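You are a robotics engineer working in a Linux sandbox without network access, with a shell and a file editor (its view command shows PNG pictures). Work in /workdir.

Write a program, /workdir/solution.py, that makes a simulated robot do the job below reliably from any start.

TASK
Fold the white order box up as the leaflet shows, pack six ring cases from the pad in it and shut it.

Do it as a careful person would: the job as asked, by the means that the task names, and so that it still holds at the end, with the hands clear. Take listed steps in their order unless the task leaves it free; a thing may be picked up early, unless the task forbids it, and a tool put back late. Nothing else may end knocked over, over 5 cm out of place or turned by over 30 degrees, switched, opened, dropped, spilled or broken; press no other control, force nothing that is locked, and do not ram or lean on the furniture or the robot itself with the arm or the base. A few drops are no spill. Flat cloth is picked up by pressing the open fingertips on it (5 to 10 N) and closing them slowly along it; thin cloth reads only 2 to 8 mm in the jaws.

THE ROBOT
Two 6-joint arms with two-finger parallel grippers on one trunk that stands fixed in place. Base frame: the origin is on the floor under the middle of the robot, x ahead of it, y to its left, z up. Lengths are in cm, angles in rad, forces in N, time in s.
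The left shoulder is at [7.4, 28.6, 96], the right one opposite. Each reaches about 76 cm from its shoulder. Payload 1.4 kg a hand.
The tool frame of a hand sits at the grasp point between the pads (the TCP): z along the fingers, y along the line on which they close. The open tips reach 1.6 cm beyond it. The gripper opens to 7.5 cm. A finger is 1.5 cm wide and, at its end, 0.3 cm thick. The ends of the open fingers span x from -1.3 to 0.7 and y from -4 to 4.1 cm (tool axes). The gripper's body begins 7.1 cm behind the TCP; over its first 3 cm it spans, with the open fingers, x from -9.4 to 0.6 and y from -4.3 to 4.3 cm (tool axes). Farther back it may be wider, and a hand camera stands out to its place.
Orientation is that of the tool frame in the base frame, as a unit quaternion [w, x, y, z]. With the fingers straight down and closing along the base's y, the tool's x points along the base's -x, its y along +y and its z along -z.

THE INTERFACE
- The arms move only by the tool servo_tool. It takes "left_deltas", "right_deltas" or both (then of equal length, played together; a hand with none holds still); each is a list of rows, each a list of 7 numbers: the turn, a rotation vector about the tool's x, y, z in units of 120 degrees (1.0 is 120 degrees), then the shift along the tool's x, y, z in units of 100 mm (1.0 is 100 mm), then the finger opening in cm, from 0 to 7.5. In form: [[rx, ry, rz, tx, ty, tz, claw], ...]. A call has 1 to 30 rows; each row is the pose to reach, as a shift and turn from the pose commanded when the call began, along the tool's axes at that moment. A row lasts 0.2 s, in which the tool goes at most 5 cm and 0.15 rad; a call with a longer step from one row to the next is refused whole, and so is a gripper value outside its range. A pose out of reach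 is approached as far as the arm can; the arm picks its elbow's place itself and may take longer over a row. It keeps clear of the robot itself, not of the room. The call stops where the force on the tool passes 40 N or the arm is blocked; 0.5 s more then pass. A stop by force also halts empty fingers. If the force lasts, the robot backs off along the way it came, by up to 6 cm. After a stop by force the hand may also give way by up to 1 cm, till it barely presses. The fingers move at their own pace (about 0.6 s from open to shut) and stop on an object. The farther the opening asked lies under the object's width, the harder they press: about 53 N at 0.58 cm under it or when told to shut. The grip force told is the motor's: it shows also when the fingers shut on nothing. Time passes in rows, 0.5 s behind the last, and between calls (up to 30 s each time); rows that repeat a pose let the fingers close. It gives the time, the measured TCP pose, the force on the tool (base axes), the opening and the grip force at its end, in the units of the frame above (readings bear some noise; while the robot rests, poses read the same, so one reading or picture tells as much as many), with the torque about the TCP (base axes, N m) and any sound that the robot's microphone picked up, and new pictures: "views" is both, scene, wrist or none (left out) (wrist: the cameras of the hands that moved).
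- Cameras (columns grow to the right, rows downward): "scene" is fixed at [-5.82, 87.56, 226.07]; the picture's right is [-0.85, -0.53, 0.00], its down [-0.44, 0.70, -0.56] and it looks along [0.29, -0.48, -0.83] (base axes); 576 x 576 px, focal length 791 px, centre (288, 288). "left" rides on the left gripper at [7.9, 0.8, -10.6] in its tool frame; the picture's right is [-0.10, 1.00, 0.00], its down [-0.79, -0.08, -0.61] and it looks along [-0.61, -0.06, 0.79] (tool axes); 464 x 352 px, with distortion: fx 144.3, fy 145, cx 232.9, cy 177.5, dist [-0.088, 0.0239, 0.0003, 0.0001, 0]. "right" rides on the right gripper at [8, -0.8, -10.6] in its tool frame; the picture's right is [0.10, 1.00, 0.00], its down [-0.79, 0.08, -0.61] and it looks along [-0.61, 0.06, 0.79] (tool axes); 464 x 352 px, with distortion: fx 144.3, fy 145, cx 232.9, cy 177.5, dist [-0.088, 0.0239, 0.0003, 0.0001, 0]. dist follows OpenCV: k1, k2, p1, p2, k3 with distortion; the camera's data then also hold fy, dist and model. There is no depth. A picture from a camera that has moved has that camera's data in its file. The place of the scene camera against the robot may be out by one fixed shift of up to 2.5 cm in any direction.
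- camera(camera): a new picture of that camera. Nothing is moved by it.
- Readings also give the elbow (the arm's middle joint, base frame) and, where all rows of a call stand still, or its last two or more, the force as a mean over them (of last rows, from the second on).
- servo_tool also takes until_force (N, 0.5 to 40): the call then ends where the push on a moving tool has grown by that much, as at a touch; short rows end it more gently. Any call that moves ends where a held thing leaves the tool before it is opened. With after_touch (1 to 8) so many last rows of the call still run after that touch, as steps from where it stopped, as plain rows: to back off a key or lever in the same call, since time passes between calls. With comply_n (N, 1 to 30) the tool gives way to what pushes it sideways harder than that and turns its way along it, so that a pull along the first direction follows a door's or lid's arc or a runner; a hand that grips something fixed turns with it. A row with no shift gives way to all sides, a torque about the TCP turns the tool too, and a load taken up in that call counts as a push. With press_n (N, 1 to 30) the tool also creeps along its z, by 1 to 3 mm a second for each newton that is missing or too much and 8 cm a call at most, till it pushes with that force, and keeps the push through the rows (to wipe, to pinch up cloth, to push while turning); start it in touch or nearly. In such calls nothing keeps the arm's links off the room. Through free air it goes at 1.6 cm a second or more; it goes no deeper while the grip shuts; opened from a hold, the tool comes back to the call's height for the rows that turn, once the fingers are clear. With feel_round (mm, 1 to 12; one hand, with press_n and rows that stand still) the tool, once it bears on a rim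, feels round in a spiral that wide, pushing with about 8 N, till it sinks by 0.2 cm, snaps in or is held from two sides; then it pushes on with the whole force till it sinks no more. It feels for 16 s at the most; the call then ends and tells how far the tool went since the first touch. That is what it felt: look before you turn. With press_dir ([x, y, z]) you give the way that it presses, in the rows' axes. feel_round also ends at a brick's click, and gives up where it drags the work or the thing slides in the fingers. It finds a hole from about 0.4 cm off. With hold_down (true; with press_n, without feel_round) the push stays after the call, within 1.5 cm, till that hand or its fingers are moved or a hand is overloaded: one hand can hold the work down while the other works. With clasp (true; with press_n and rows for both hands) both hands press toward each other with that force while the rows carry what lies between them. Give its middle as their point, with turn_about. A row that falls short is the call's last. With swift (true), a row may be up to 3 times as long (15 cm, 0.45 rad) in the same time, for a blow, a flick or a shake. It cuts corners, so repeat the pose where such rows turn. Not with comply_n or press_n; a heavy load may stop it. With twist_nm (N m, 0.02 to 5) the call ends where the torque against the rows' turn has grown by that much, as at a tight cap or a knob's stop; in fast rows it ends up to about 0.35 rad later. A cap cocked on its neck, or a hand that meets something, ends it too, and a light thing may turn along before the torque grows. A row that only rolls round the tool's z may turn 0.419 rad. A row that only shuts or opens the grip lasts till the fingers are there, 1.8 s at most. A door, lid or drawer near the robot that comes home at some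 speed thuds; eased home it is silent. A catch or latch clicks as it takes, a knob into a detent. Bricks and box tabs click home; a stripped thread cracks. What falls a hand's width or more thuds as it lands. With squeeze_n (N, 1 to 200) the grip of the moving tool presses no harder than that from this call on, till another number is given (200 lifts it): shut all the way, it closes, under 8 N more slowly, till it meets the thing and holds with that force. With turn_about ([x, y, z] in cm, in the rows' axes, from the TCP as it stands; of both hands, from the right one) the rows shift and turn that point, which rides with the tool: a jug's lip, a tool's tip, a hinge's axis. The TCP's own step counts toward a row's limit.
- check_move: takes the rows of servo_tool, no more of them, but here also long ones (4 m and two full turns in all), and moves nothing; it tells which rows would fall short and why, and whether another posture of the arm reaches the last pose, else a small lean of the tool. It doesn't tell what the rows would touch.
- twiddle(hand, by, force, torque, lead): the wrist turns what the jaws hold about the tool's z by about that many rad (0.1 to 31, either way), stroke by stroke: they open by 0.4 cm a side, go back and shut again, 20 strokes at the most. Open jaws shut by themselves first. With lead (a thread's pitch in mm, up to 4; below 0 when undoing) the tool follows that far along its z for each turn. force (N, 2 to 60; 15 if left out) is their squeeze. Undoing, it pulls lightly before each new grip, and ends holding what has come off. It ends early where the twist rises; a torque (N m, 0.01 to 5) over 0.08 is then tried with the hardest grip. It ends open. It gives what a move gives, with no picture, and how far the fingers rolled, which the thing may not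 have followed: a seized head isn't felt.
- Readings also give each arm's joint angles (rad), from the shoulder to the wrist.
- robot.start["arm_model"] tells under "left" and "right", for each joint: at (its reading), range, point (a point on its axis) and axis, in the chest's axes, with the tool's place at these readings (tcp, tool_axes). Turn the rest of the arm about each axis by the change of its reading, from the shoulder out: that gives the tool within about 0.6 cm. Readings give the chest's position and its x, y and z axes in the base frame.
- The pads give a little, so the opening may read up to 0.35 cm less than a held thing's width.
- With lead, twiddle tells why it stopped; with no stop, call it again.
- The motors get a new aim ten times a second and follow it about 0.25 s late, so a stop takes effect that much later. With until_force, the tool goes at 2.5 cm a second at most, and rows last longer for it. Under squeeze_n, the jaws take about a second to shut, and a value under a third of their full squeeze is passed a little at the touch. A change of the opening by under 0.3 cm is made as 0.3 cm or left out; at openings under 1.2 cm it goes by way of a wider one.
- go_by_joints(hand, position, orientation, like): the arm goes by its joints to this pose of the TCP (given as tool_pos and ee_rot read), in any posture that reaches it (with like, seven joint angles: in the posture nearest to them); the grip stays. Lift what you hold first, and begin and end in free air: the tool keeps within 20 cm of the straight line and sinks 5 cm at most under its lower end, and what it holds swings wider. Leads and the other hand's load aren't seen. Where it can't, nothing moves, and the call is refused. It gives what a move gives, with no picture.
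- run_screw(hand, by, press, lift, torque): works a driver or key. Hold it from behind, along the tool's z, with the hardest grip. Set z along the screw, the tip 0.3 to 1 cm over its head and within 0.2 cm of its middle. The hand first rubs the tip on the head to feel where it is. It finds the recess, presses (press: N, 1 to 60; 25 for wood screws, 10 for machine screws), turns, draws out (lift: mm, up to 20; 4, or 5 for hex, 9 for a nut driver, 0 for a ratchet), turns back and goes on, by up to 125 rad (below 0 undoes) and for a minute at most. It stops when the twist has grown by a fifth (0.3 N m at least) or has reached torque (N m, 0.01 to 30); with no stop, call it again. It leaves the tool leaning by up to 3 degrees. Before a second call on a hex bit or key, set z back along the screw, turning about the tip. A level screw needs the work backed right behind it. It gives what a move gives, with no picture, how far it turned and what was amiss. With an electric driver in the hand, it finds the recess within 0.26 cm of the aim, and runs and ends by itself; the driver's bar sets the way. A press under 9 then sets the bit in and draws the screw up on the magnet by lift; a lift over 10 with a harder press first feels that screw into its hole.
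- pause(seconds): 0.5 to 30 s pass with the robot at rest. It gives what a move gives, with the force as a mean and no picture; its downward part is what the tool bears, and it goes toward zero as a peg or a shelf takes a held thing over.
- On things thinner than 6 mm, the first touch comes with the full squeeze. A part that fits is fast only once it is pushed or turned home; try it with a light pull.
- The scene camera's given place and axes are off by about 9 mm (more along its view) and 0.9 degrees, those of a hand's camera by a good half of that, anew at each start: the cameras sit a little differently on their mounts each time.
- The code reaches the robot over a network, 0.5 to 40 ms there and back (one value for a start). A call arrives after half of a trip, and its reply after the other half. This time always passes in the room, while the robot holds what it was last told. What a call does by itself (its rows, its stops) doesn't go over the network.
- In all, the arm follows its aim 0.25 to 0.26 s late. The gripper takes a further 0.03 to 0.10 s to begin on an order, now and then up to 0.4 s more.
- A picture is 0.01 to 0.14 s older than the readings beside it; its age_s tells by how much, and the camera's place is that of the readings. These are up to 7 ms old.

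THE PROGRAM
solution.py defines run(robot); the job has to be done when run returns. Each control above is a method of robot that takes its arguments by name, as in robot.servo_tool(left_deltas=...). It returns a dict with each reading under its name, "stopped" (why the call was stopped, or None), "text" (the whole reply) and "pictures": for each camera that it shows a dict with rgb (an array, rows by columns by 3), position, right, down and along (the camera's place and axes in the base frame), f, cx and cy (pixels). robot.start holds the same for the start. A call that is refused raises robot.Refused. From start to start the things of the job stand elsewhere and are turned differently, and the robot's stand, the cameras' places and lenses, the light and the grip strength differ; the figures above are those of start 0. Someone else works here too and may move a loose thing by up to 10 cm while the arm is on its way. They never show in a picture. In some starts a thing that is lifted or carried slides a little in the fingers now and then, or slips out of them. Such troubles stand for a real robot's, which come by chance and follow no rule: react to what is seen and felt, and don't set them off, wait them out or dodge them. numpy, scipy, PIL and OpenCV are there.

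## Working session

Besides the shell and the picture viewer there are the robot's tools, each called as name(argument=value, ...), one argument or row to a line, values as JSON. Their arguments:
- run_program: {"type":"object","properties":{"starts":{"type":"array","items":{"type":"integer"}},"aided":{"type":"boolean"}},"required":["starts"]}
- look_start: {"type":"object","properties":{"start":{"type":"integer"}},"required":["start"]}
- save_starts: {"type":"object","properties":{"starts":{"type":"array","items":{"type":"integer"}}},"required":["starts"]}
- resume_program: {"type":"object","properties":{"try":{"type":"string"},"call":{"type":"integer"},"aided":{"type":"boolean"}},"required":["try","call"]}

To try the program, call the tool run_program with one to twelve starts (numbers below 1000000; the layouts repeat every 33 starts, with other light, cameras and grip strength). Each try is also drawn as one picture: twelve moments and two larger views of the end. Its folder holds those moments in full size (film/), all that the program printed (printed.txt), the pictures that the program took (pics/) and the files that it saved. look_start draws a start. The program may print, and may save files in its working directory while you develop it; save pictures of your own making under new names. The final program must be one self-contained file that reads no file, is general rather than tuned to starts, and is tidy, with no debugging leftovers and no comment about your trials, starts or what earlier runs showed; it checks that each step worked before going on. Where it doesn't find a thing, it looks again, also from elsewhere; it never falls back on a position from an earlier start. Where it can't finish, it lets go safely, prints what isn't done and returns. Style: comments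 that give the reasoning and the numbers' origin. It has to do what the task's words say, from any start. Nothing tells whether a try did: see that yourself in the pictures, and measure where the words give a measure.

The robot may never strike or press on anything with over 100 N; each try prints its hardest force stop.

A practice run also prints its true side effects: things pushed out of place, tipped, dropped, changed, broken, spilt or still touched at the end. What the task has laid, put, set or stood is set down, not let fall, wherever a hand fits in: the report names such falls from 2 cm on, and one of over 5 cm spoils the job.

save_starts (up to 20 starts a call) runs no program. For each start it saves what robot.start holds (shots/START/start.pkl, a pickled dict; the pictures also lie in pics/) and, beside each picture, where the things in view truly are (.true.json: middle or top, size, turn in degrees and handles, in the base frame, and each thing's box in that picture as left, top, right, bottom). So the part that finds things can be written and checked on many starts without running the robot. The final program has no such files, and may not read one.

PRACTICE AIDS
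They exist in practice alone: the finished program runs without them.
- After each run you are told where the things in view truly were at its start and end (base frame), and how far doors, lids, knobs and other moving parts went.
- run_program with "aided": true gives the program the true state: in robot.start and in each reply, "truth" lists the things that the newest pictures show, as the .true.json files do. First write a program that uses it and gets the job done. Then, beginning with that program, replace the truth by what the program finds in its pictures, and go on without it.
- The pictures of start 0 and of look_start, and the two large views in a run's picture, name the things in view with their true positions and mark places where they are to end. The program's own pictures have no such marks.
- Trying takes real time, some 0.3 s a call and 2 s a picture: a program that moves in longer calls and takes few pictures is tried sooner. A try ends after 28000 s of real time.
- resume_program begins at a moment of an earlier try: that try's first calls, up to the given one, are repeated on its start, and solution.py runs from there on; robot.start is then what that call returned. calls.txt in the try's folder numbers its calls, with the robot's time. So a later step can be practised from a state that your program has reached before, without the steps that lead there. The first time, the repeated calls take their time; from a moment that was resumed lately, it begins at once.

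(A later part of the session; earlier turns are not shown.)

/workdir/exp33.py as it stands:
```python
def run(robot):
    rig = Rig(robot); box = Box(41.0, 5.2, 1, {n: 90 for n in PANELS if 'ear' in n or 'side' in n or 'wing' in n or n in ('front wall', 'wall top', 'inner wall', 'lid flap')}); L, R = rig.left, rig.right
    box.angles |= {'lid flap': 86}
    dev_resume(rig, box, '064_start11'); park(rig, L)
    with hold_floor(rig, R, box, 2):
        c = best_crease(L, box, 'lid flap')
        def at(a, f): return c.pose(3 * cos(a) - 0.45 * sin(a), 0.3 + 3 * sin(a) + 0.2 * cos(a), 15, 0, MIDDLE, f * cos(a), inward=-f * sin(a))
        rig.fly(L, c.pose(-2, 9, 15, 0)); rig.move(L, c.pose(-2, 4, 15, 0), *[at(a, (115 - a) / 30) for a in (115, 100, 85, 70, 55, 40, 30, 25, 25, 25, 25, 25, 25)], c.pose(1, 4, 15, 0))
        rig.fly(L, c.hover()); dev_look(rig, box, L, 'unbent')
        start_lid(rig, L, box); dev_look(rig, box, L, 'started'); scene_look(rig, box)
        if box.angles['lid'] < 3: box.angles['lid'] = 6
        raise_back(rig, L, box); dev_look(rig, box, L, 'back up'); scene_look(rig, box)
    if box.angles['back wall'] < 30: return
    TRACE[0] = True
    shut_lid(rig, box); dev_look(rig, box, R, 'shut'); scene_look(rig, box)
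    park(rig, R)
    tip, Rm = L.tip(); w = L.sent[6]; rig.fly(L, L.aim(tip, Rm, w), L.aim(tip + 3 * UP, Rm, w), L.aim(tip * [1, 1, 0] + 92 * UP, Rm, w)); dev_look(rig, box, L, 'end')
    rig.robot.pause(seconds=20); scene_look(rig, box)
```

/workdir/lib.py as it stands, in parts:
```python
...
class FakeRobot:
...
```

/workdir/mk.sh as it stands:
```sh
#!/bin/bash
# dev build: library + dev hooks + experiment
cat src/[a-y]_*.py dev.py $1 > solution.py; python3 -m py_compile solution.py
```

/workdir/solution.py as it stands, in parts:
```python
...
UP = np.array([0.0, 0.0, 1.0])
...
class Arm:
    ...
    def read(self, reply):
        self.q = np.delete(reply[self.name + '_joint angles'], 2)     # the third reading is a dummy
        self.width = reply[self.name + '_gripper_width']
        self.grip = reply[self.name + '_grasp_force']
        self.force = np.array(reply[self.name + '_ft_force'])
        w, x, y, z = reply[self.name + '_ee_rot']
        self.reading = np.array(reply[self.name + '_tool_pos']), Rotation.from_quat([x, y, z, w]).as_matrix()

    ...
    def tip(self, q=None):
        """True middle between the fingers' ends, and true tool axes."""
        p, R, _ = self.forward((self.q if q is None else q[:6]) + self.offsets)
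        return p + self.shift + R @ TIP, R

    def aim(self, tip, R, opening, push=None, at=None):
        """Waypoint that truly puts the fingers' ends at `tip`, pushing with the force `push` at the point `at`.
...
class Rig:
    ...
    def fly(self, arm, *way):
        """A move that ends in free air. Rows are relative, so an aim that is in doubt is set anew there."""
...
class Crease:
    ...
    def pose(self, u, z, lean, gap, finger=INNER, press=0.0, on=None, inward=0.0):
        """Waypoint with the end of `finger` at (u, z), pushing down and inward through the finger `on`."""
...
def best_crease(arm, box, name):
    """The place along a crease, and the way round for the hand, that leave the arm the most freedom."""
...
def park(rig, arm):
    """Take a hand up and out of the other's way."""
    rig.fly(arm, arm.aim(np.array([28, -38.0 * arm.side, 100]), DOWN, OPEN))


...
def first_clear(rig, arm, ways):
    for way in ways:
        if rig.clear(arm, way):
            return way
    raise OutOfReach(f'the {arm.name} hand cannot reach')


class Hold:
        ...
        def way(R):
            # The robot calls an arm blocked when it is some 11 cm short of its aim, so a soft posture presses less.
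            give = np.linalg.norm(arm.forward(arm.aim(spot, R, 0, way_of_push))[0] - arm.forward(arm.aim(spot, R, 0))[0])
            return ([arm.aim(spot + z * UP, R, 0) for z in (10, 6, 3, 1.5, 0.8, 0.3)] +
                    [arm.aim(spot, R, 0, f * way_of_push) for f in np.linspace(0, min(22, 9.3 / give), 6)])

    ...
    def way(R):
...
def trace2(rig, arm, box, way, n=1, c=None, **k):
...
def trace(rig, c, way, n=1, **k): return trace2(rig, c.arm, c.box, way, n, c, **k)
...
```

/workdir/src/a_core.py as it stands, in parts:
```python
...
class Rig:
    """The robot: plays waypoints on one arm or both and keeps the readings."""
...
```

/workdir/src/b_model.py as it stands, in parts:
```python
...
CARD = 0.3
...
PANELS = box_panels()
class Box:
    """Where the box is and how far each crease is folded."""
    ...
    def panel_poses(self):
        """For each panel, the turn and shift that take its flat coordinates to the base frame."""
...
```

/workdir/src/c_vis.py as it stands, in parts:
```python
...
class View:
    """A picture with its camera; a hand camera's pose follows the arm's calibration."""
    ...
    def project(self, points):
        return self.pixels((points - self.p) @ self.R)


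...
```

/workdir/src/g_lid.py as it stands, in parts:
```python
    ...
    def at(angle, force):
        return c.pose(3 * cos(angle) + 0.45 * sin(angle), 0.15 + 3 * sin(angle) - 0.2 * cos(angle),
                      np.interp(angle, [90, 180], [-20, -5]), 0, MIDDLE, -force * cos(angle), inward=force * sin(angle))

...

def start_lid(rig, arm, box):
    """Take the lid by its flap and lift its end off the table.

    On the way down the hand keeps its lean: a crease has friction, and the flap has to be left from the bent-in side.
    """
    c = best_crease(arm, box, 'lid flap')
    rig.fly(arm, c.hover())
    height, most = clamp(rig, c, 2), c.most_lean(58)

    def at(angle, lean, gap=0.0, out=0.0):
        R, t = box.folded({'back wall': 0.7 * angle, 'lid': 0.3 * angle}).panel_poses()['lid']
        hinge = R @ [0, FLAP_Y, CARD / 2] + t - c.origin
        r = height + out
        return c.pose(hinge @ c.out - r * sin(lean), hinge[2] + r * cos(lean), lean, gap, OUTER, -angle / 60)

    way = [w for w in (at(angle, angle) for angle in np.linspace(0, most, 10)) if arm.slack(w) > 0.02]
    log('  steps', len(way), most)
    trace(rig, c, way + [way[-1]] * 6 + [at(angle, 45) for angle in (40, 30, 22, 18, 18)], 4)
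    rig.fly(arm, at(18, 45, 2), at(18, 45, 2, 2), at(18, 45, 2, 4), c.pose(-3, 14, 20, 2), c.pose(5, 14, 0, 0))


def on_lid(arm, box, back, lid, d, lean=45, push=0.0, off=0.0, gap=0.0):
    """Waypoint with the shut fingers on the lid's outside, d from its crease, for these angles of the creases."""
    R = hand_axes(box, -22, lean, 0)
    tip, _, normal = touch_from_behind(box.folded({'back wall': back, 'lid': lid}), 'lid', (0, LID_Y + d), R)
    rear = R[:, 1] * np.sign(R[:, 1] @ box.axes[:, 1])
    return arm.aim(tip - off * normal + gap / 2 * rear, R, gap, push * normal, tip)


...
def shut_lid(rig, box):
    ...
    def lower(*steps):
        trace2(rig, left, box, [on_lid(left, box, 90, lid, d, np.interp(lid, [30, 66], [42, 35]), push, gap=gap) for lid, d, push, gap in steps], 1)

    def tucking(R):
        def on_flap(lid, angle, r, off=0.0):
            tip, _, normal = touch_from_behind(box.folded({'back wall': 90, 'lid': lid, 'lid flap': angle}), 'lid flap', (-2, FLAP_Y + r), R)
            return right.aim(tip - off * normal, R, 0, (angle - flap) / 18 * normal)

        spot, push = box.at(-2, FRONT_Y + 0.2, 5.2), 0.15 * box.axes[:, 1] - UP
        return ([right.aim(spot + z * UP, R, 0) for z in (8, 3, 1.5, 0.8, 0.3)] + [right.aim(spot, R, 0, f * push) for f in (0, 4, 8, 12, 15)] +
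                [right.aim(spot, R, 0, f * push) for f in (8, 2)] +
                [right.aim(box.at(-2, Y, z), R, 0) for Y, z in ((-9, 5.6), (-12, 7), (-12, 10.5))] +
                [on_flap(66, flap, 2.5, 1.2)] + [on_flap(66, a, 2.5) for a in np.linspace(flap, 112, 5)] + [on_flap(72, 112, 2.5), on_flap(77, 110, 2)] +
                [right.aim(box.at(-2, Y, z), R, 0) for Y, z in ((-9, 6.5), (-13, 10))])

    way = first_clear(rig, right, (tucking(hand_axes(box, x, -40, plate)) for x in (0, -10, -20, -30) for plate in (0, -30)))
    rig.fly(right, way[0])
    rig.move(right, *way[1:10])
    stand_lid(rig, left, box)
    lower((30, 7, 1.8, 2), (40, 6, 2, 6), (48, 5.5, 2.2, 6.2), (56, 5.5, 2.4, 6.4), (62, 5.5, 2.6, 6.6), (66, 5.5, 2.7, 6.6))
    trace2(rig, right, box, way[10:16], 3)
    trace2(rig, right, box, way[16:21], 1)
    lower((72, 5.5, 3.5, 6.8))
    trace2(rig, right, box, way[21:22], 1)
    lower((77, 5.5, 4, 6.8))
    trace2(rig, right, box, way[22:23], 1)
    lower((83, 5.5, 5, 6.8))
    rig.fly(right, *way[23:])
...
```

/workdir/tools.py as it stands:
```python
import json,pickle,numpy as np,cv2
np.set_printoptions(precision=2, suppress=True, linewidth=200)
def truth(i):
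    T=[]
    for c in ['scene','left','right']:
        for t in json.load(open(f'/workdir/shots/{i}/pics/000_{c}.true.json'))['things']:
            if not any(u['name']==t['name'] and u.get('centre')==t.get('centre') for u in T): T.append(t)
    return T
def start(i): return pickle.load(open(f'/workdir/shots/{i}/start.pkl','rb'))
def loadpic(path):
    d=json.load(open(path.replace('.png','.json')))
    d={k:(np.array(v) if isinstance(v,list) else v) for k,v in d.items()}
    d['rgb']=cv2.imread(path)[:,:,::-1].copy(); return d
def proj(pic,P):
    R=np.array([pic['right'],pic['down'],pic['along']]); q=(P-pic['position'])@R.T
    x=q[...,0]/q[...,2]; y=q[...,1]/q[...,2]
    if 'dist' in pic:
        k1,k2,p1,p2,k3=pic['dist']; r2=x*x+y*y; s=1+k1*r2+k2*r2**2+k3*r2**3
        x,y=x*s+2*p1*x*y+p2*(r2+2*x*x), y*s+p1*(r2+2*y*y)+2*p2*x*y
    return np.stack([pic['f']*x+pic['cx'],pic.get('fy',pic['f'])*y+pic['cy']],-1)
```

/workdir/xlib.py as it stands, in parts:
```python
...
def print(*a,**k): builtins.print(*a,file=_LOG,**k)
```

```bash
cd /workdir; sed 's/?.*//' runs/082_start11/log.txt | grep -v resync| cut -c1-220
```

```text
state from /workdir/runs/064_start11/state.pkl
resume t 479.3 box 41.0 5.2 1.0 fw=89 wt=90 iw=89 lf=86 ls=90 lfe=90 lbe=89 llw=90 rs=90 rfe=90 rbe=92 rlw=90 
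unbent t 494.8 box 41.0 5.2 1.0 fw=89 wt=90 iw=89 lf=58 ls=90 lfe=90 lbe=89 llw=90 rs=89 rfe=90 rbe=92 rlw=90 
  steps 8 58
started t 507.4 box 41.0 5.2 1.0 fw=89 wt=90 iw=89 bw=7 lf=76 ls=90 lfe=90 lbe=89 llw=90 rs=89 rfe=90 rbe=92 rlw=90 
 t 507.4 box 41.0 5.2 1.0 fw=89 wt=90 iw=89 bw=7 lf=76 ls=90 lfe=90 lbe=89 llw=90 rs=89 rfe=90 rbe=92 rlw=90 
back up t 517.2 box 41.0 5.0 0.0 fw=89 wt=90 iw=89 bw=38 l=6 lf=76 ls=90 lfe=90 lbe=90 llw=90 rs=89 rfe=90 rbe=92 rlw=90 
 t 517.2 box 41.0 5.0 0.0 fw=89 wt=90 iw=89 bw=38 l=6 lf=76 ls=90 lfe=90 lbe=90 llw=90 rs=89 rfe=90 rbe=92 rlw=90 
     [-0.1 20.9 12.5] w 0.0 g 41.5 F [ 3.  2. -0.] l=2 rlw=86 mv [0. 0.] 0.0 
     [-0.  17.3 15.2] w 0.0 g 41.0 F [ 2.  2. -1.] l=3 rlw=86 mv [0. 0.] 0.0 
     [ 0.1 13.8 16.9] w 0.0 g 41.8 F [1. 2. 0.] rlw=86 mv [0. 0.] 0.0 
     [ 0.1  6.7 13. ] w 0.0 g 41.8 F [1. 1. 1.] bw=90 l=10 rlw=86 mv [0. 0.] 0.0 
     [ 0.2  6.1 10.8] w 1.98 g 0.0 F [1. 3. 3.] bw=91 l=24 rlw=86 mv [0. 0.] 0.0 
     [0.2 6.6 8.5] w 6.01 g 0.3 F [1. 1. 3.] bw=90 l=37 mv [0. 0.] 0.0 
     [0.2 6.3 7.8] w 6.3 g 0.9 F [-0.  2.  3.] bw=90 l=44 mv [0. 0.] 0.0 
     [0.2 5.8 7.1] w 6.3 g 1.2 F [-3.  1.  3.] bw=90 l=52 mv [0. 0.] 0.0 
     [0.2 5.7 6.6] w 6.62 g 0.9 F [-2.  1.  2.] bw=90 l=58 mv [0. 0.] 0.0 
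     [0.2 5.6 6.2] w 6.62 g 1.0 F [1. 1. 3.] bw=90 l=62 mv [0. 0.] 0.0 
     [-2.2 -8.8  5.1] w 0.0 g 42.0 F [ 2.  2. -2.] bw=90 l=62 mv [0. 0.] 0.0 
     [-2.2 -8.8 10. ] w 0.0 g 42.4 F [-2. -1.  0.] bw=90 l=62 mv [0. 0.] 0.0 
     [-2.3 -7.9  9.3] w 0.0 g 42.1 F [-4. -2.  1.] bw=90 l=62 mv [0. 0.] 0.0 
     [-2.2 -7.6  9.1] w 0.0 g 41.8 F [ 2. -0. -0.] bw=90 l=62 lf=82 mv [0. 0.] 0.0 
     [-2.2 -7.4  9. ] w 0.0 g 42.4 F [-1. -1.  1.] bw=90 l=62 lf=87 mv [0. 0.] 0.0 
     [-2.2 -6.9  8.8] w 0.0 g 42.3 F [-3. -2.  1.] bw=90 l=62 lf=94 mv [0.  0.1] 0.0 
     [-1.9 -6.3  9.1] w 0.0 g 42.3 F [-2. -2.  1.] bw=90 l=63 lf=102 mv [0.  0.1] 0.0 
     [0.1 5.7 5.4] w 6.91 g 0.2 F [0. 1. 3.] bw=86 l=75 lf=92 mv [0.  0.1] 0.0 
     [-1.7 -6.4  7.7] w 0.0 g 42.2 F [ 2. -1.  0.] bw=86 l=79 lf=89 rbe=89 mv [0.  0.3] 0.0 
     [-0.   5.9  4.9] w 6.91 g 0.5 F [-1.  3.  6.] bw=86 l=79 lf=89 rbe=89 mv [0.  0.3] 0.0 
     [-1.9 -6.7  6.9] w 0.0 g 42.9 F [ 0. -1.  2.] bw=86 l=79 lf=89 rbe=89 mv [0.  0.3] 0.0 
     [0.  5.8 4.8] w 6.95 g 1.9 F [1. 4. 9.] bw=88 l=78 lf=91 rbe=89 mv [0.  0.3] 0.0 
     [0.1 5.7 4.8] w 7.02 g 4.4 F [-3.  4. 14.] bw=88 l=76 lf=92 rbe=90 mv [0.  0.3] 0.0 
     [0.  5.7 4.7] w 7.02 g 6.1 F [-4.  5. 17.] bw=89 l=76 lf=92 rbe=90 mv [0.  0.3] 0.0 
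     [0.  5.7 4.6] w 7.06 g 7.4 F [-2.  5. 22.] bw=89 l=76 lf=93 rbe=90 mv [0.  0.3] 0.0 
     [-0.1  5.8  4.4] w 7.09 g 8.5 F [-3.  6. 24.] bw=89 l=76 lf=93 rbe=90 mv [0.  0.3] 0.0 
shut t 547.8 box 41.0 5.3 0.0 fw=89 wt=89 iw=90 bw=89 l=76 lf=93 ls=90 lfe=90 lbe=90 llw=90 rs=89 rfe=90 rbe=90 rlw=90 
 t 547.8 box 41.0 5.3 0.0 fw=89 wt=89 iw=90 bw=89 l=76 lf=93 ls=90 lfe=90 lbe=90 llw=90 rs=89 rfe=90 rbe=90 rlw=90 
end t 552.1 box 41.0 -0.7 1.0 fw=89 wt=89 iw=90 bw=54 l=46 lf=77 ls=90 lfe=90 lbe=89 llw=90 rs=89 rfe=90 rbe=90 rlw=90 
 t 552.1 box 41.0 -0.7 1.0 fw=89 wt=89 iw=90 bw=54 l=46 lf=77 ls=90 lfe=90 lbe=89 llw=90 rs=89 rfe=90 rbe=90 rlw=90 
```

```bash
cd /workdir; python3 - <<'E'
s=open('src/g_lid.py').read()
a=s.index("    trace(rig, c, way + [way[-1]] * 6 + [at(angle, 45)"); b=s.index("def on_lid")
s=s[:a]+'''    trace(rig, c, way + [way[-1]] * 6 + [at(angle, angle) for angle in (40, 30, 22, 18, 18)], 4)
    rig.fly(arm, at(18, 10, 1.5), at(18, 0, 2.5, 1), at(18, 0, 4, 2), at(18, 0, 4, 4), c.pose(1, 14, 0, 4), c.pose(5, 14, 0, 0))


'''+s[b:]
a=s.index("                [on_flap(66, flap, 2.5, 1.2)]"); b=s.index("    way = first_clear(rig, right, (tucking")
s=s[:a]+'''                [on_flap(66, flap, 3, 1.2)] + [on_flap(66, a, 3) for a in np.linspace(flap, 118, 5)] + [on_flap(71, 116, 3), on_flap(76, 116, 2.3)] +
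                [right.aim(box.at(-2, Y, z), R, 0) for Y, z in ((-9, 6.5), (-13, 10))])

'''+s[b:]
a=s.index("    lower((30, 7, 1.8, 2)")
s=s[:a]+'''    lower((30, 8.5, 1.8, 0), (40, 9, 1.9, 0), (48, 9, 2, 0), (56, 9, 2, 0), (62, 9, 2, 0), (65, 9, 2, 0))
    trace2(rig, right, box, way[10:16], 3)
    trace2(rig, right, box, way[16:21], 1)
    lower((70, 9, 2.5, 0))
    trace2(rig, right, box, way[21:22], 1)
    lower((75, 9, 3, 0))
    trace2(rig, right, box, way[22:23], 1)
    lower((81, 9, 4, 0))
    rig.fly(right, *way[23:])
    lower((86, 9, 4, 0), (90, 9, 5, 0), (90, 9, 8, 0), (90, 9, 10, 0))
'''
s=s.replace("np.interp(lid, [30, 66], [42, 35])","np.interp(lid, [30, 84], [42, 20])")
open('src/g_lid.py','w').write(s)
s=open('exp33.py').read()
a=s.index("        c = best_crease(L, box, 'lid flap')"); b=s.index("        start_lid(")
s=s[:a]+s[b:]
s=s.replace("box.angles |= {'lid flap': 86}","box.angles |= {'lid flap': 58}").replace("; park(rig, L)\n","\n")
s=s.replace("tip, Rm = L.tip(); w = L.sent[6]; rig.fly(L, L.aim(tip, Rm, w), L.aim(tip + 3 * UP, Rm, w), L.aim(tip * [1, 1, 0] + 92 * UP, Rm, w))","tip, Rm = L.tip(); trace2(rig, L, box, [L.aim(tip + z * UP, Rm, 0) for z in (0, 0.5, 1, 1.5, 2, 3, 4, 6)]); rig.fly(L, L.aim(tip * [1, 1, 0] + 92 * UP, Rm, 0))")
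open('exp34.py','w').write(s)
E
./mk.sh exp34.py; sed 's/if box.angles\[.back wall.\] < 30: return/box.angles["lid flap"] = 60/' -i solution.py; V=1 POSE=41.1,5,0,90 python3 mock.py 11 | tail -4; ./mk.sh exp34.py;  grep -A2 ' 494.8' runs/082_start11/calls.txt
```

```text
short right -0.4 9
short right -6.0 6.9
short right -1.6 9
11 calls 53 t 66.7
251 494.8 s servo_tool
252 494.9 s camera
253 495.6 s servo_tool
```

resume_program(
  try="runs/082_start11",
  call=252,
  aided=true,
)

```text
start 11: the program ran to its end; ended at 583 s after 66 calls; force stops 0; side effects: none; picture: runs/083_start11/film.png
truly, at the start (base frame, cm): white order box middle [46.7, 11.7, 75.1], turned 11.0 degrees; ring case middle [47.0, -24.7, 76.9], turned -17.0 degrees; white order box inside top [46.6, 11.8, 75.3], turned 11.0 degrees; ring case middle [44.4, -32.8, 76.9], turned -22.0 degrees; ring case middle [49.6, -16.6, 76.9], turned -14.0 degrees; ring case middle [42.0, -14.2, 76.9], turned -21.0 degrees; ring case middle [36.8, -30.4, 76.9], turned -15.0 degrees; ring case middle [39.4, -22.3, 76.9], turned -13.0 degrees; white order box left front ear middle [36.4, -1.3, 75.1], turned to -0.0 degrees (shut 90.0, open 0.0); white order box left side middle [34.3, 9.2, 75.1], turned to 0.0 degrees (shut 90.0, open 0.0); white order box left back ear middle [32.2, 19.6, 75.1], turned to 0.0 degrees (shut 90.0, open 0.0); white order box front wall middle [48.7, 1.3, 75.1], turned to -0.0 degrees (shut 90.0, open 0.0); white order box wall top middle [49.3, -1.5, 75.1], turned to 0.0 degrees (shut 90.0, open 0.0); white order box inner wall middle [49.8, -4.2, 75.1], turned to 0.0 degrees (shut 90.0, open 0.0); pad middle [43.2, -23.5, 75.3], turned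 -18.0 degrees; white order box back wall middle [44.6, 22.1, 75.1], turned to -0.0 degrees (shut 90.0, open 0.0)
truly, at the end (base frame, cm): ring case middle [47.0, -24.7, 76.9], turned -17.0 degrees; white order box inside top [40.9, 5.4, 75.3], turned 0.0 degrees; ring case middle [44.4, -32.8, 76.9], turned -22.0 degrees; ring case middle [49.6, -16.6, 76.9], turned -14.0 degrees; ring case middle [42.0, -14.2, 76.9], turned -21.0 degrees; ring case middle [36.8, -30.4, 76.9], turned -15.0 degrees; ring case middle [39.4, -22.3, 76.9], turned -13.0 degrees; white order box lid middle [40.9, 6.0, 80.2], turned to 91.8 degrees (shut 90.0, open 0.0); white order box wall top middle [41.0, -2.6, 80.1], turned to 89.6 degrees (shut 90.0, open 0.0); white order box lid flap middle [41.0, -1.8, 78.3], turned to 87.7 degrees (shut 90.0, open 0.0); white order box left lid wing middle [31.2, 5.6, 78.3], turned to 89.5 degrees (shut 90.0, open 0.0); white order box back wall middle [40.9, 13.5, 77.6], turned to 87.4 degrees (shut 90.0, open 0.0); white order box inner wall middle [41.0, -2.2, 77.6], turned to 89.5 degrees (shut 90.0, open 0.0); white order box left side middle [30.8, 5.2, 77.6], turned to 89.7 degrees (shut 90.0, open 0.0); white order box front wall middle [41.0, -2.9, 77.6], turned to 89.4 degrees (shut 90.0, open 0.0); white order box left back ear middle [33.5, 13.1, 77.6], turned to 89.5 degrees (shut 90.0, open 0.0)
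truly, parts that move: white order box left front ear turns from 90 (shut) to 0 (open) degrees: -0 at the start, -0 to 89.6 on the way, 89.6 at the end; white order box left side turns from 90 (shut) to 0 (open) degrees: 0 at the start, 0 to 89.8 on the way, 89.7 at the end; white order box left back ear turns from 90 (shut) to 0 (open) degrees: 0 at the start, 0 to 91 on the way, 89.5 at the end; white order box front wall turns from 90 (shut) to 0 (open) degrees: -0 at the start, -0 to 90.4 on the way, 89.4 at the end; white order box wall top turns from 90 (shut) to 0 (open) degrees: 0 at the start, 0 to 89.9 on the way, 89.6 at the end; white order box inner wall turns from 90 (shut) to 0 (open) degrees: 0 at the start, 0 to 89.5 on the way, 89.5 at the end; white order box back wall turns from 90 (shut) to 0 (open) degrees: -0 at the start, -0 to 90.6 on the way, 87.4 at the end; white order box right back ear turns from 90 (shut) to 0 (open) degrees: 92 at the start, 91.9 to 92 on the way, 91.9 at the end
```

```bash
cd /workdir; sed 's/?.*//' runs/083_start11/log.txt | grep -v resync| cut -c1-220
```

```text
state from /workdir/runs/064_start11/state.pkl
resume t 497.8 box 41.0 5.2 1.0 fw=89 wt=90 iw=89 lf=58 ls=90 lfe=90 lbe=89 llw=90 rs=89 rfe=90 rbe=90 rlw=90 
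  steps 8 58
started t 514.3 box 41.0 5.2 1.0 fw=89 wt=90 iw=89 bw=10 lf=76 ls=90 lfe=90 lbe=89 llw=90 rs=89 rfe=90 rbe=90 rlw=90 
 t 514.3 box 41.0 5.2 1.0 fw=89 wt=90 iw=89 bw=10 lf=76 ls=90 lfe=90 lbe=89 llw=90 rs=89 rfe=90 rbe=90 rlw=90 
back up t 524.2 box 41.0 5.1 1.0 fw=89 wt=90 iw=89 bw=38 l=6 lf=76 ls=90 lfe=90 lbe=90 llw=90 rs=89 rfe=90 rbe=90 rlw=90 
 t 524.2 box 41.0 5.1 1.0 fw=89 wt=90 iw=89 bw=38 l=6 lf=76 ls=90 lfe=90 lbe=90 llw=90 rs=89 rfe=90 rbe=90 rlw=90 
     [ 0.1 21.1 12.7] w 0.0 g 42.3 F [ 3.  2. -1.] l=2 rlw=86 mv [0. 0.] 0.0 
     [ 0.1 17.4 15.4] w 0.0 g 42.2 F [ 2.  1. -1.] l=3 rlw=86 mv [0. 0.] 0.0 
     [-0.2 13.9 16.8] w 0.0 g 42.4 F [ 0.  1. -2.] rlw=86 mv [0. 0.] 0.0 
     [-0.  7. 13.] w 0.0 g 41.9 F [-0.  2.  1.] bw=90 l=9 rlw=86 mv [0. 0.] 0.0 
     [-0.1  4.9 12.2] w 0.0 g 42.8 F [-3.  3.  0.] bw=91 l=24 rlw=86 mv [0. 0.] 0.0 
     [-0.2  3.5 11.7] w 0.0 g 42.6 F [-2.  3.  0.] bw=91 l=35 rlw=86 mv [0. 0.] 0.0 
     [-0.1  2.6 11. ] w 0.0 g 42.4 F [-1.  3.  1.] bw=91 l=45 rlw=86 mv [0. 0.] 0.0 
     [-0.3  1.6  9.8] w 0.0 g 41.6 F [-1.  3.  0.] bw=91 l=56 mv [0. 0.] 0.0 
     [-0.2  1.1  9.1] w 0.0 g 42.4 F [-0.  2.  1.] bw=91 l=63 mv [0. 0.] 0.0 
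     [-0.3  0.8  8.8] w 0.0 g 42.2 F [-3.  3.  1.] bw=91 l=66 mv [0. 0.] 0.0 
     [-2.3 -9.1  5.1] w 0.0 g 42.4 F [-2.  0.  0.] bw=90 l=66 mv [0. 0.] 0.0 
     [-2.3 -9.3  9.9] w 0.0 g 42.7 F [ 0.  1. -1.] bw=90 l=66 mv [ 0.  -0.1] 0.0 
     [-2.2 -8.3  9.1] w 0.0 g 42.4 F [ 0.  1. -0.] bw=90 l=66 mv [ 0.  -0.1] 0.0 
     [-2.2 -7.7  8.8] w 0.0 g 42.7 F [-3. -3.  0.] bw=90 l=66 lf=78 mv [ 0.  -0.1] 0.0 
     [-2.2 -7.2  8.5] w 0.0 g 42.1 F [-1. -2.  1.] bw=90 l=66 lf=91 mv [ 0.  -0.1] 0.0 
     [-2.2 -6.6  8.6] w 0.0 g 42.3 F [ 0. -1.  0.] bw=90 l=66 lf=104 mv [ 0.  -0.1] 0.0 
     [-2.2 -6.1  8.5] w 0.0 g 42.6 F [-1. -3.  1.] bw=90 l=66 lf=114 mv [ 0.  -0.1] 0.0 
     [-0.3  0.6  8.5] w 0.0 g 42.0 F [-2.  4.  4.] bw=90 l=67 lf=116 mv [ 0.  -0.1] 0.0 
     [-2.  -6.1  7.6] w 0.0 g 41.6 F [ 0. -1.  2.] bw=89 l=70 lf=113 mv [0.  0.1] 0.0 
     [-0.3  0.2  7.9] w 0.0 g 42.0 F [-3.  3.  5.] bw=90 l=73 lf=119 mv [0. 0.] 0.0 
     [-1.9 -6.5  6.9] w 0.0 g 42.4 F [-2. -2.  1.] bw=90 l=76 lf=109 mv [0.  0.2] -1.0 
     [-0.4  0.2  6.6] w 0.0 g 42.0 F [-3.  2.  3.] bw=88 l=84 lf=96 mv [0.  0.2] -1.0 
     [-0.6 -0.   5.4] w 0.0 g 42.1 F [-2.  2.  2.] bw=90 l=92 lf=89 mv [-0.1  0.2] -1.0 
     [-0.6 -0.   5.3] w 0.0 g 42.4 F [-0.  1.  8.] bw=90 l=92 lf=88 mv [-0.1  0.2] -1.0 
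     [-0.6  0.1  5.2] w 0.0 g 42.7 F [-2.  3. 10.] bw=90 l=92 lf=88 mv [-0.1  0.2] -1.0 
     [-0.6  0.1  5.2] w 0.0 g 42.3 F [-1.  0. 11.] bw=90 l=92 lf=88 mv [-0.1  0.2] -1.0 
shut t 553.4 box 40.9 5.3 0.0 fw=89 wt=90 iw=90 bw=90 l=92 lf=88 ls=90 lfe=90 lbe=90 llw=90 rs=89 rfe=90 rbe=90 rlw=90 
 t 553.4 box 40.9 5.3 0.0 fw=89 wt=90 iw=90 bw=90 l=92 lf=88 ls=90 lfe=90 lbe=90 llw=90 rs=89 rfe=90 rbe=90 rlw=90 
     [-0.4 -0.2  5.4] w 0.0 g 41.9 F [ 0. -1.  1.]  mv [0. 0.] 0.0 
     [-0.4 -0.2  5.5] w 0.0 g 41.8 F [-0.  0. -1.]  mv [0. 0.] 0.0 
     [-0.4 -0.1  5.9] w 0.0 g 42.4 F [-0.  0. -1.] bw=88 mv [0. 0.] 0.0 
     [-0.6  0.   6.3] w 0.0 g 42.2 F [-1. -0. -0.] bw=87 mv [0. 0.] 0.0 
     [-0.6 -0.1  6.9] w 0.0 g 42.2 F [ 0. -0. -2.] bw=87 mv [0. 0.] 0.0 
     [-0.5 -0.2  7.8] w 0.0 g 42.2 F [ 0.  0. -1.] bw=87 mv [0. 0.] 0.0 
     [-0.5 -0.1  8.9] w 0.0 g 42.6 F [ 1.  0. -2.] bw=87 mv [0. 0.] 0.0 
     [-0.5  0.  11. ] w 0.0 g 42.4 F [ 1. -1. -0.] bw=87 mv [0. 0.] 0.0 
end t 562.8 box 40.9 5.3 0.0 fw=89 wt=90 iw=90 bw=87 l=92 lf=88 ls=90 lfe=90 lbe=90 llw=90 rs=89 rfe=90 rbe=90 rlw=90 
 t 562.8 box 40.9 5.3 0.0 fw=89 wt=90 iw=90 bw=87 l=92 lf=88 ls=90 lfe=90 lbe=90 llw=90 rs=89 rfe=90 rbe=90 rlw=90 
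```

```bash
cd /workdir
cp -r src src_083; cat lib.py; python3 - <<'E'
import pickle,glob
n=0
for f in sorted(glob.glob('runs/*/data.pkl')):
    try: D=pickle.load(open(f,'rb'))
    except Exception as e: print(f,e); continue
    if D and isinstance(D[0],tuple) and len(D[0])==6: n+=len(D); print(f[5:-9],len(D),end='; ')
print(n)
E
```

```text
import sys, importlib.util, glob, os, numpy as np
sys.path.insert(0,'/workdir')
import tools
src=''.join(open(f).read() for f in sorted(glob.glob('/workdir/src/[a-y]_*.py')))
exec(src)
def log(*a): print(*a)
class FakeRobot:
    def __init__(s,i=0): s.start=tools.start(i)
043_start0 30; 043_start23 30; 043_start6 38; 044_start0 1; 045_start0 1; 047_start0 2; 048_start0 14; 049_start0 15; 050_start0 5; 051_start0 13; 052_start11 15; 052_start6 18; 053_start11 2; 054_start11 4; 057_start11 4; 058_start11 5; 059_start11 5; 060_start11 10; 061_start11 4; 062_start11 4; 063_start11 3; 064_start11 24; 064_start6 20; 067_start11 2; 068_start11 2; 071_start11 32; 071_start13 13; 071_start19 22; 072_start11 17; 073_start11 20; 074_start11 17; 075_start11 4; 076_start11 7; 077_start11 1; 078_start11 5; 079_start11 6; 080_start11 2; 081_start11 2; 082_start11 5; 083_start11 4; 428
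```

```bash
cd /workdir; cat > data.py <<'E'
# offline access to the pictures with truth
exec(open('/workdir/lib.py').read())
import pickle
def load_run(run):
    D=pickle.load(open(f'/workdir/runs/{run}/data.pkl','rb')); st=int(run.split('start')[1])
    rig=Rig(FakeRobot(st))
    fs=[f'/workdir/runs/{run}/state.pkl']+sorted(glob.glob(f'/workdir/runs/*_start{st}/state.pkl'))[::-1]
    if st==11: fs=['/workdir/runs/064_start11/state.pkl']
    f=next(f for f in fs if os.path.exists(f))
    for a,v in zip(rig.arms,pickle.load(open(f,'rb'))[1]): a.offsets,a.shift,a.mount=v
    out=[]
    for tag,name,reply,pic,angles,pose in D:
        arm=rig.left if name=='left' else rig.right
        arm.read(reply); v=View(pic,arm); v.width=arm.width
        seen={t['name'][16:] for t in reply.get('truth',[])}
        out.append((tag,v,Box(*pose,angles),seen))
    return out
def draw(v,box,scale=2,colour=(255,0,0)):
    im=cv2.resize(v.rgb,None,fx=scale,fy=scale,interpolation=cv2.INTER_CUBIC)
    if box is not None:
      for n,(R,t) in box.panel_poses().items():
        o=PANELS[n][3]; P=np.concatenate([np.linspace(a,b,8) for a,b in zip(o,np.roll(o,-1,0))])
        P=np.c_[P,np.full(len(P),CARD/2)]@R.T+t
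        ok=((P-v.p)@v.R)[:,2]>1
        for u in (v.project(P[ok])+0.5)*scale: cv2.circle(im,(int(u[0]),int(u[1])),1,colour,-1)
    return im
def sheet(ims,cols,fn='/workdir/tmp/a.png'):
    ims=list(ims); ims+=[np.zeros_like(ims[0])]*(-len(ims)%cols)
    cv2.imwrite(fn,np.vstack([np.hstack(ims[i:i+cols]) for i in range(0,len(ims),cols)])[:,:,::-1])
E
python3 - <<'E'
exec(open('/workdir/data.py').read())
S=load_run('071_start19')
for i,s in enumerate(S): print(i,s[0],end=' | ')
sheet([S[i][1].rgb for i in (0,2,4,7,9,12,15,18,21)],3)
E
```

```text
0 move by left side to 41.0 21.2 | 1 move by left side to 41.0 21.2 | 2 move by left side to 41.0 21.2 | 3 move by left side to 41.0 21.2 | 4 move by left side to 41.0 21.2 | 5 left side 1 0 lean 44 | 6 left side 1 0 lean 44 | 7 left side 1 0 lean 44 | 8 right side -1 0 lean 58 | 9 right side -1 0 lean 58 | 10 right side -1 0 lean 58 | 11 inner wall -1 0 lean 58 | 12 inner wall -1 0 lean 58 | 13 left back ear | 14 right back ear | 15 left front ear | 16 right front ear | 17 right side | 18 right side | 19 left side | 20 left side | 21 raised | 
```

View /workdir/tmp/a.png

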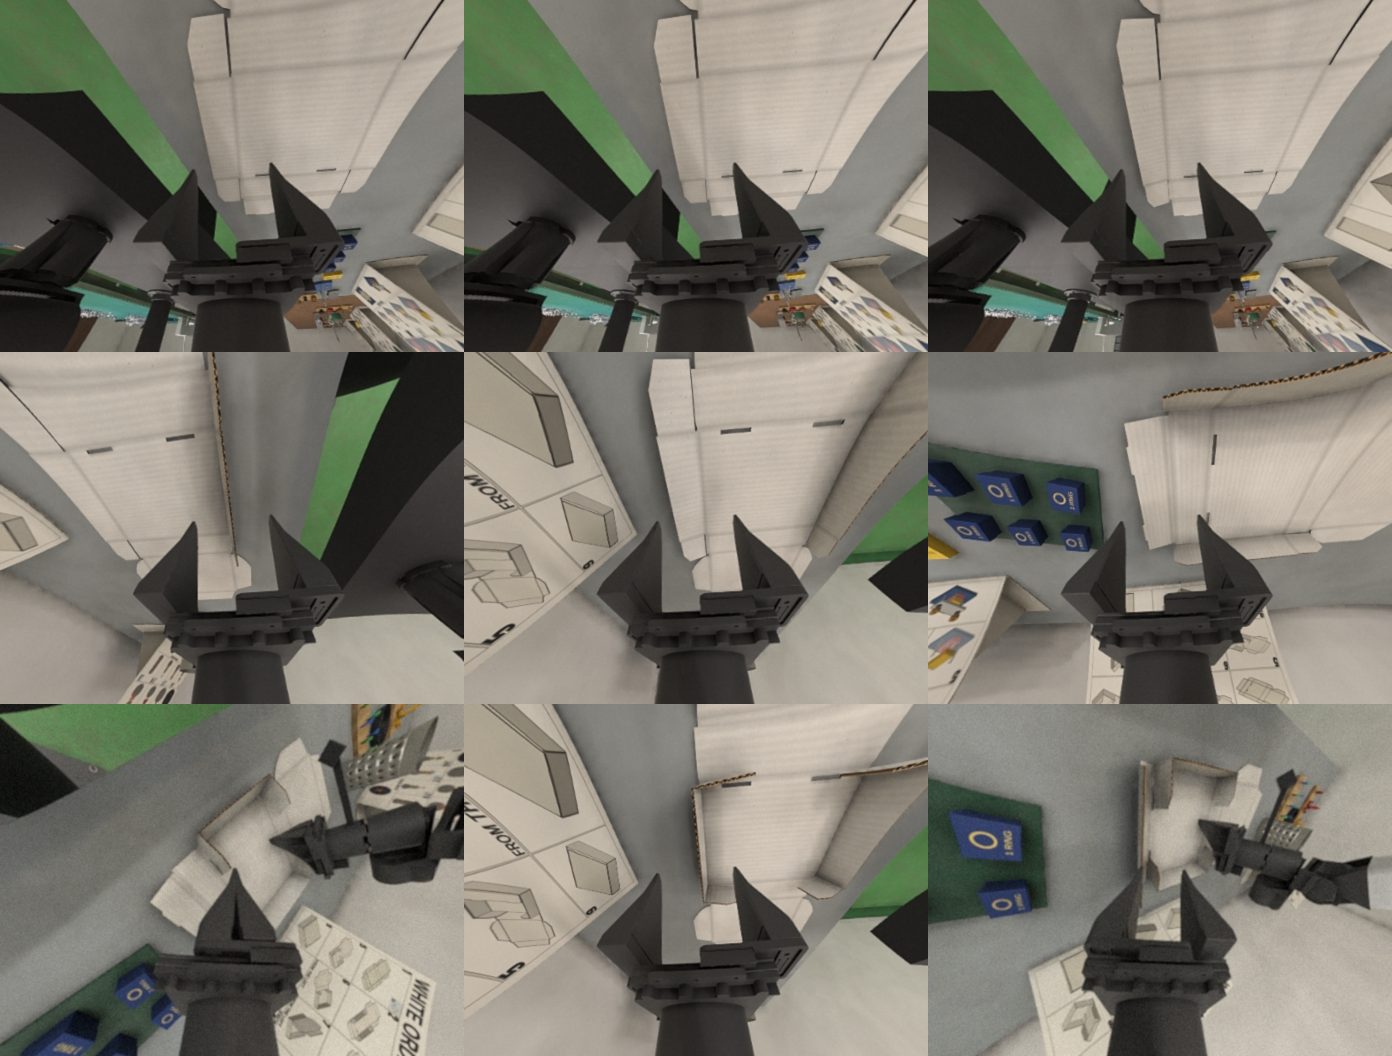

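```bash
cd /workdir; python3 - <<'E'
exec(open('/workdir/data.py').read())
A=load_run('074_start11'); B=load_run('076_start11'); C=load_run('083_start11')
print([s[0] for s in A],[s[0] for s in B],[s[0] for s in C])
sheet([s[1].rgb for s in (A[1],A[3],A[4],A[5],A[9],A[11],B[3],B[4],C[3])],3)
E
```

```text
['move by left side to 42.5 14.0', 'lid flap 1 3 lean 58', 'lid flap 1 3 lean 58', 'lid flap 1 3 lean 58', 'lid flap 1 3 lean 58', 'rolled', 'rolled', 'right lid wing 1 0 lean 58', 'right lid wing 1 0 lean 58', 'left lid wing -1 0 lean 44', 'left lid wing -1 0 lean 44', 'left lid wing -1 0 lean 44', 'flat', 'started', 'back up', 'shut', 'end'] ['flat', 'move by left side to 41.0 4.0', 'started', 'back up', 'packed', 'shut', 'end'] ['started', 'back up', 'shut', 'end']
```

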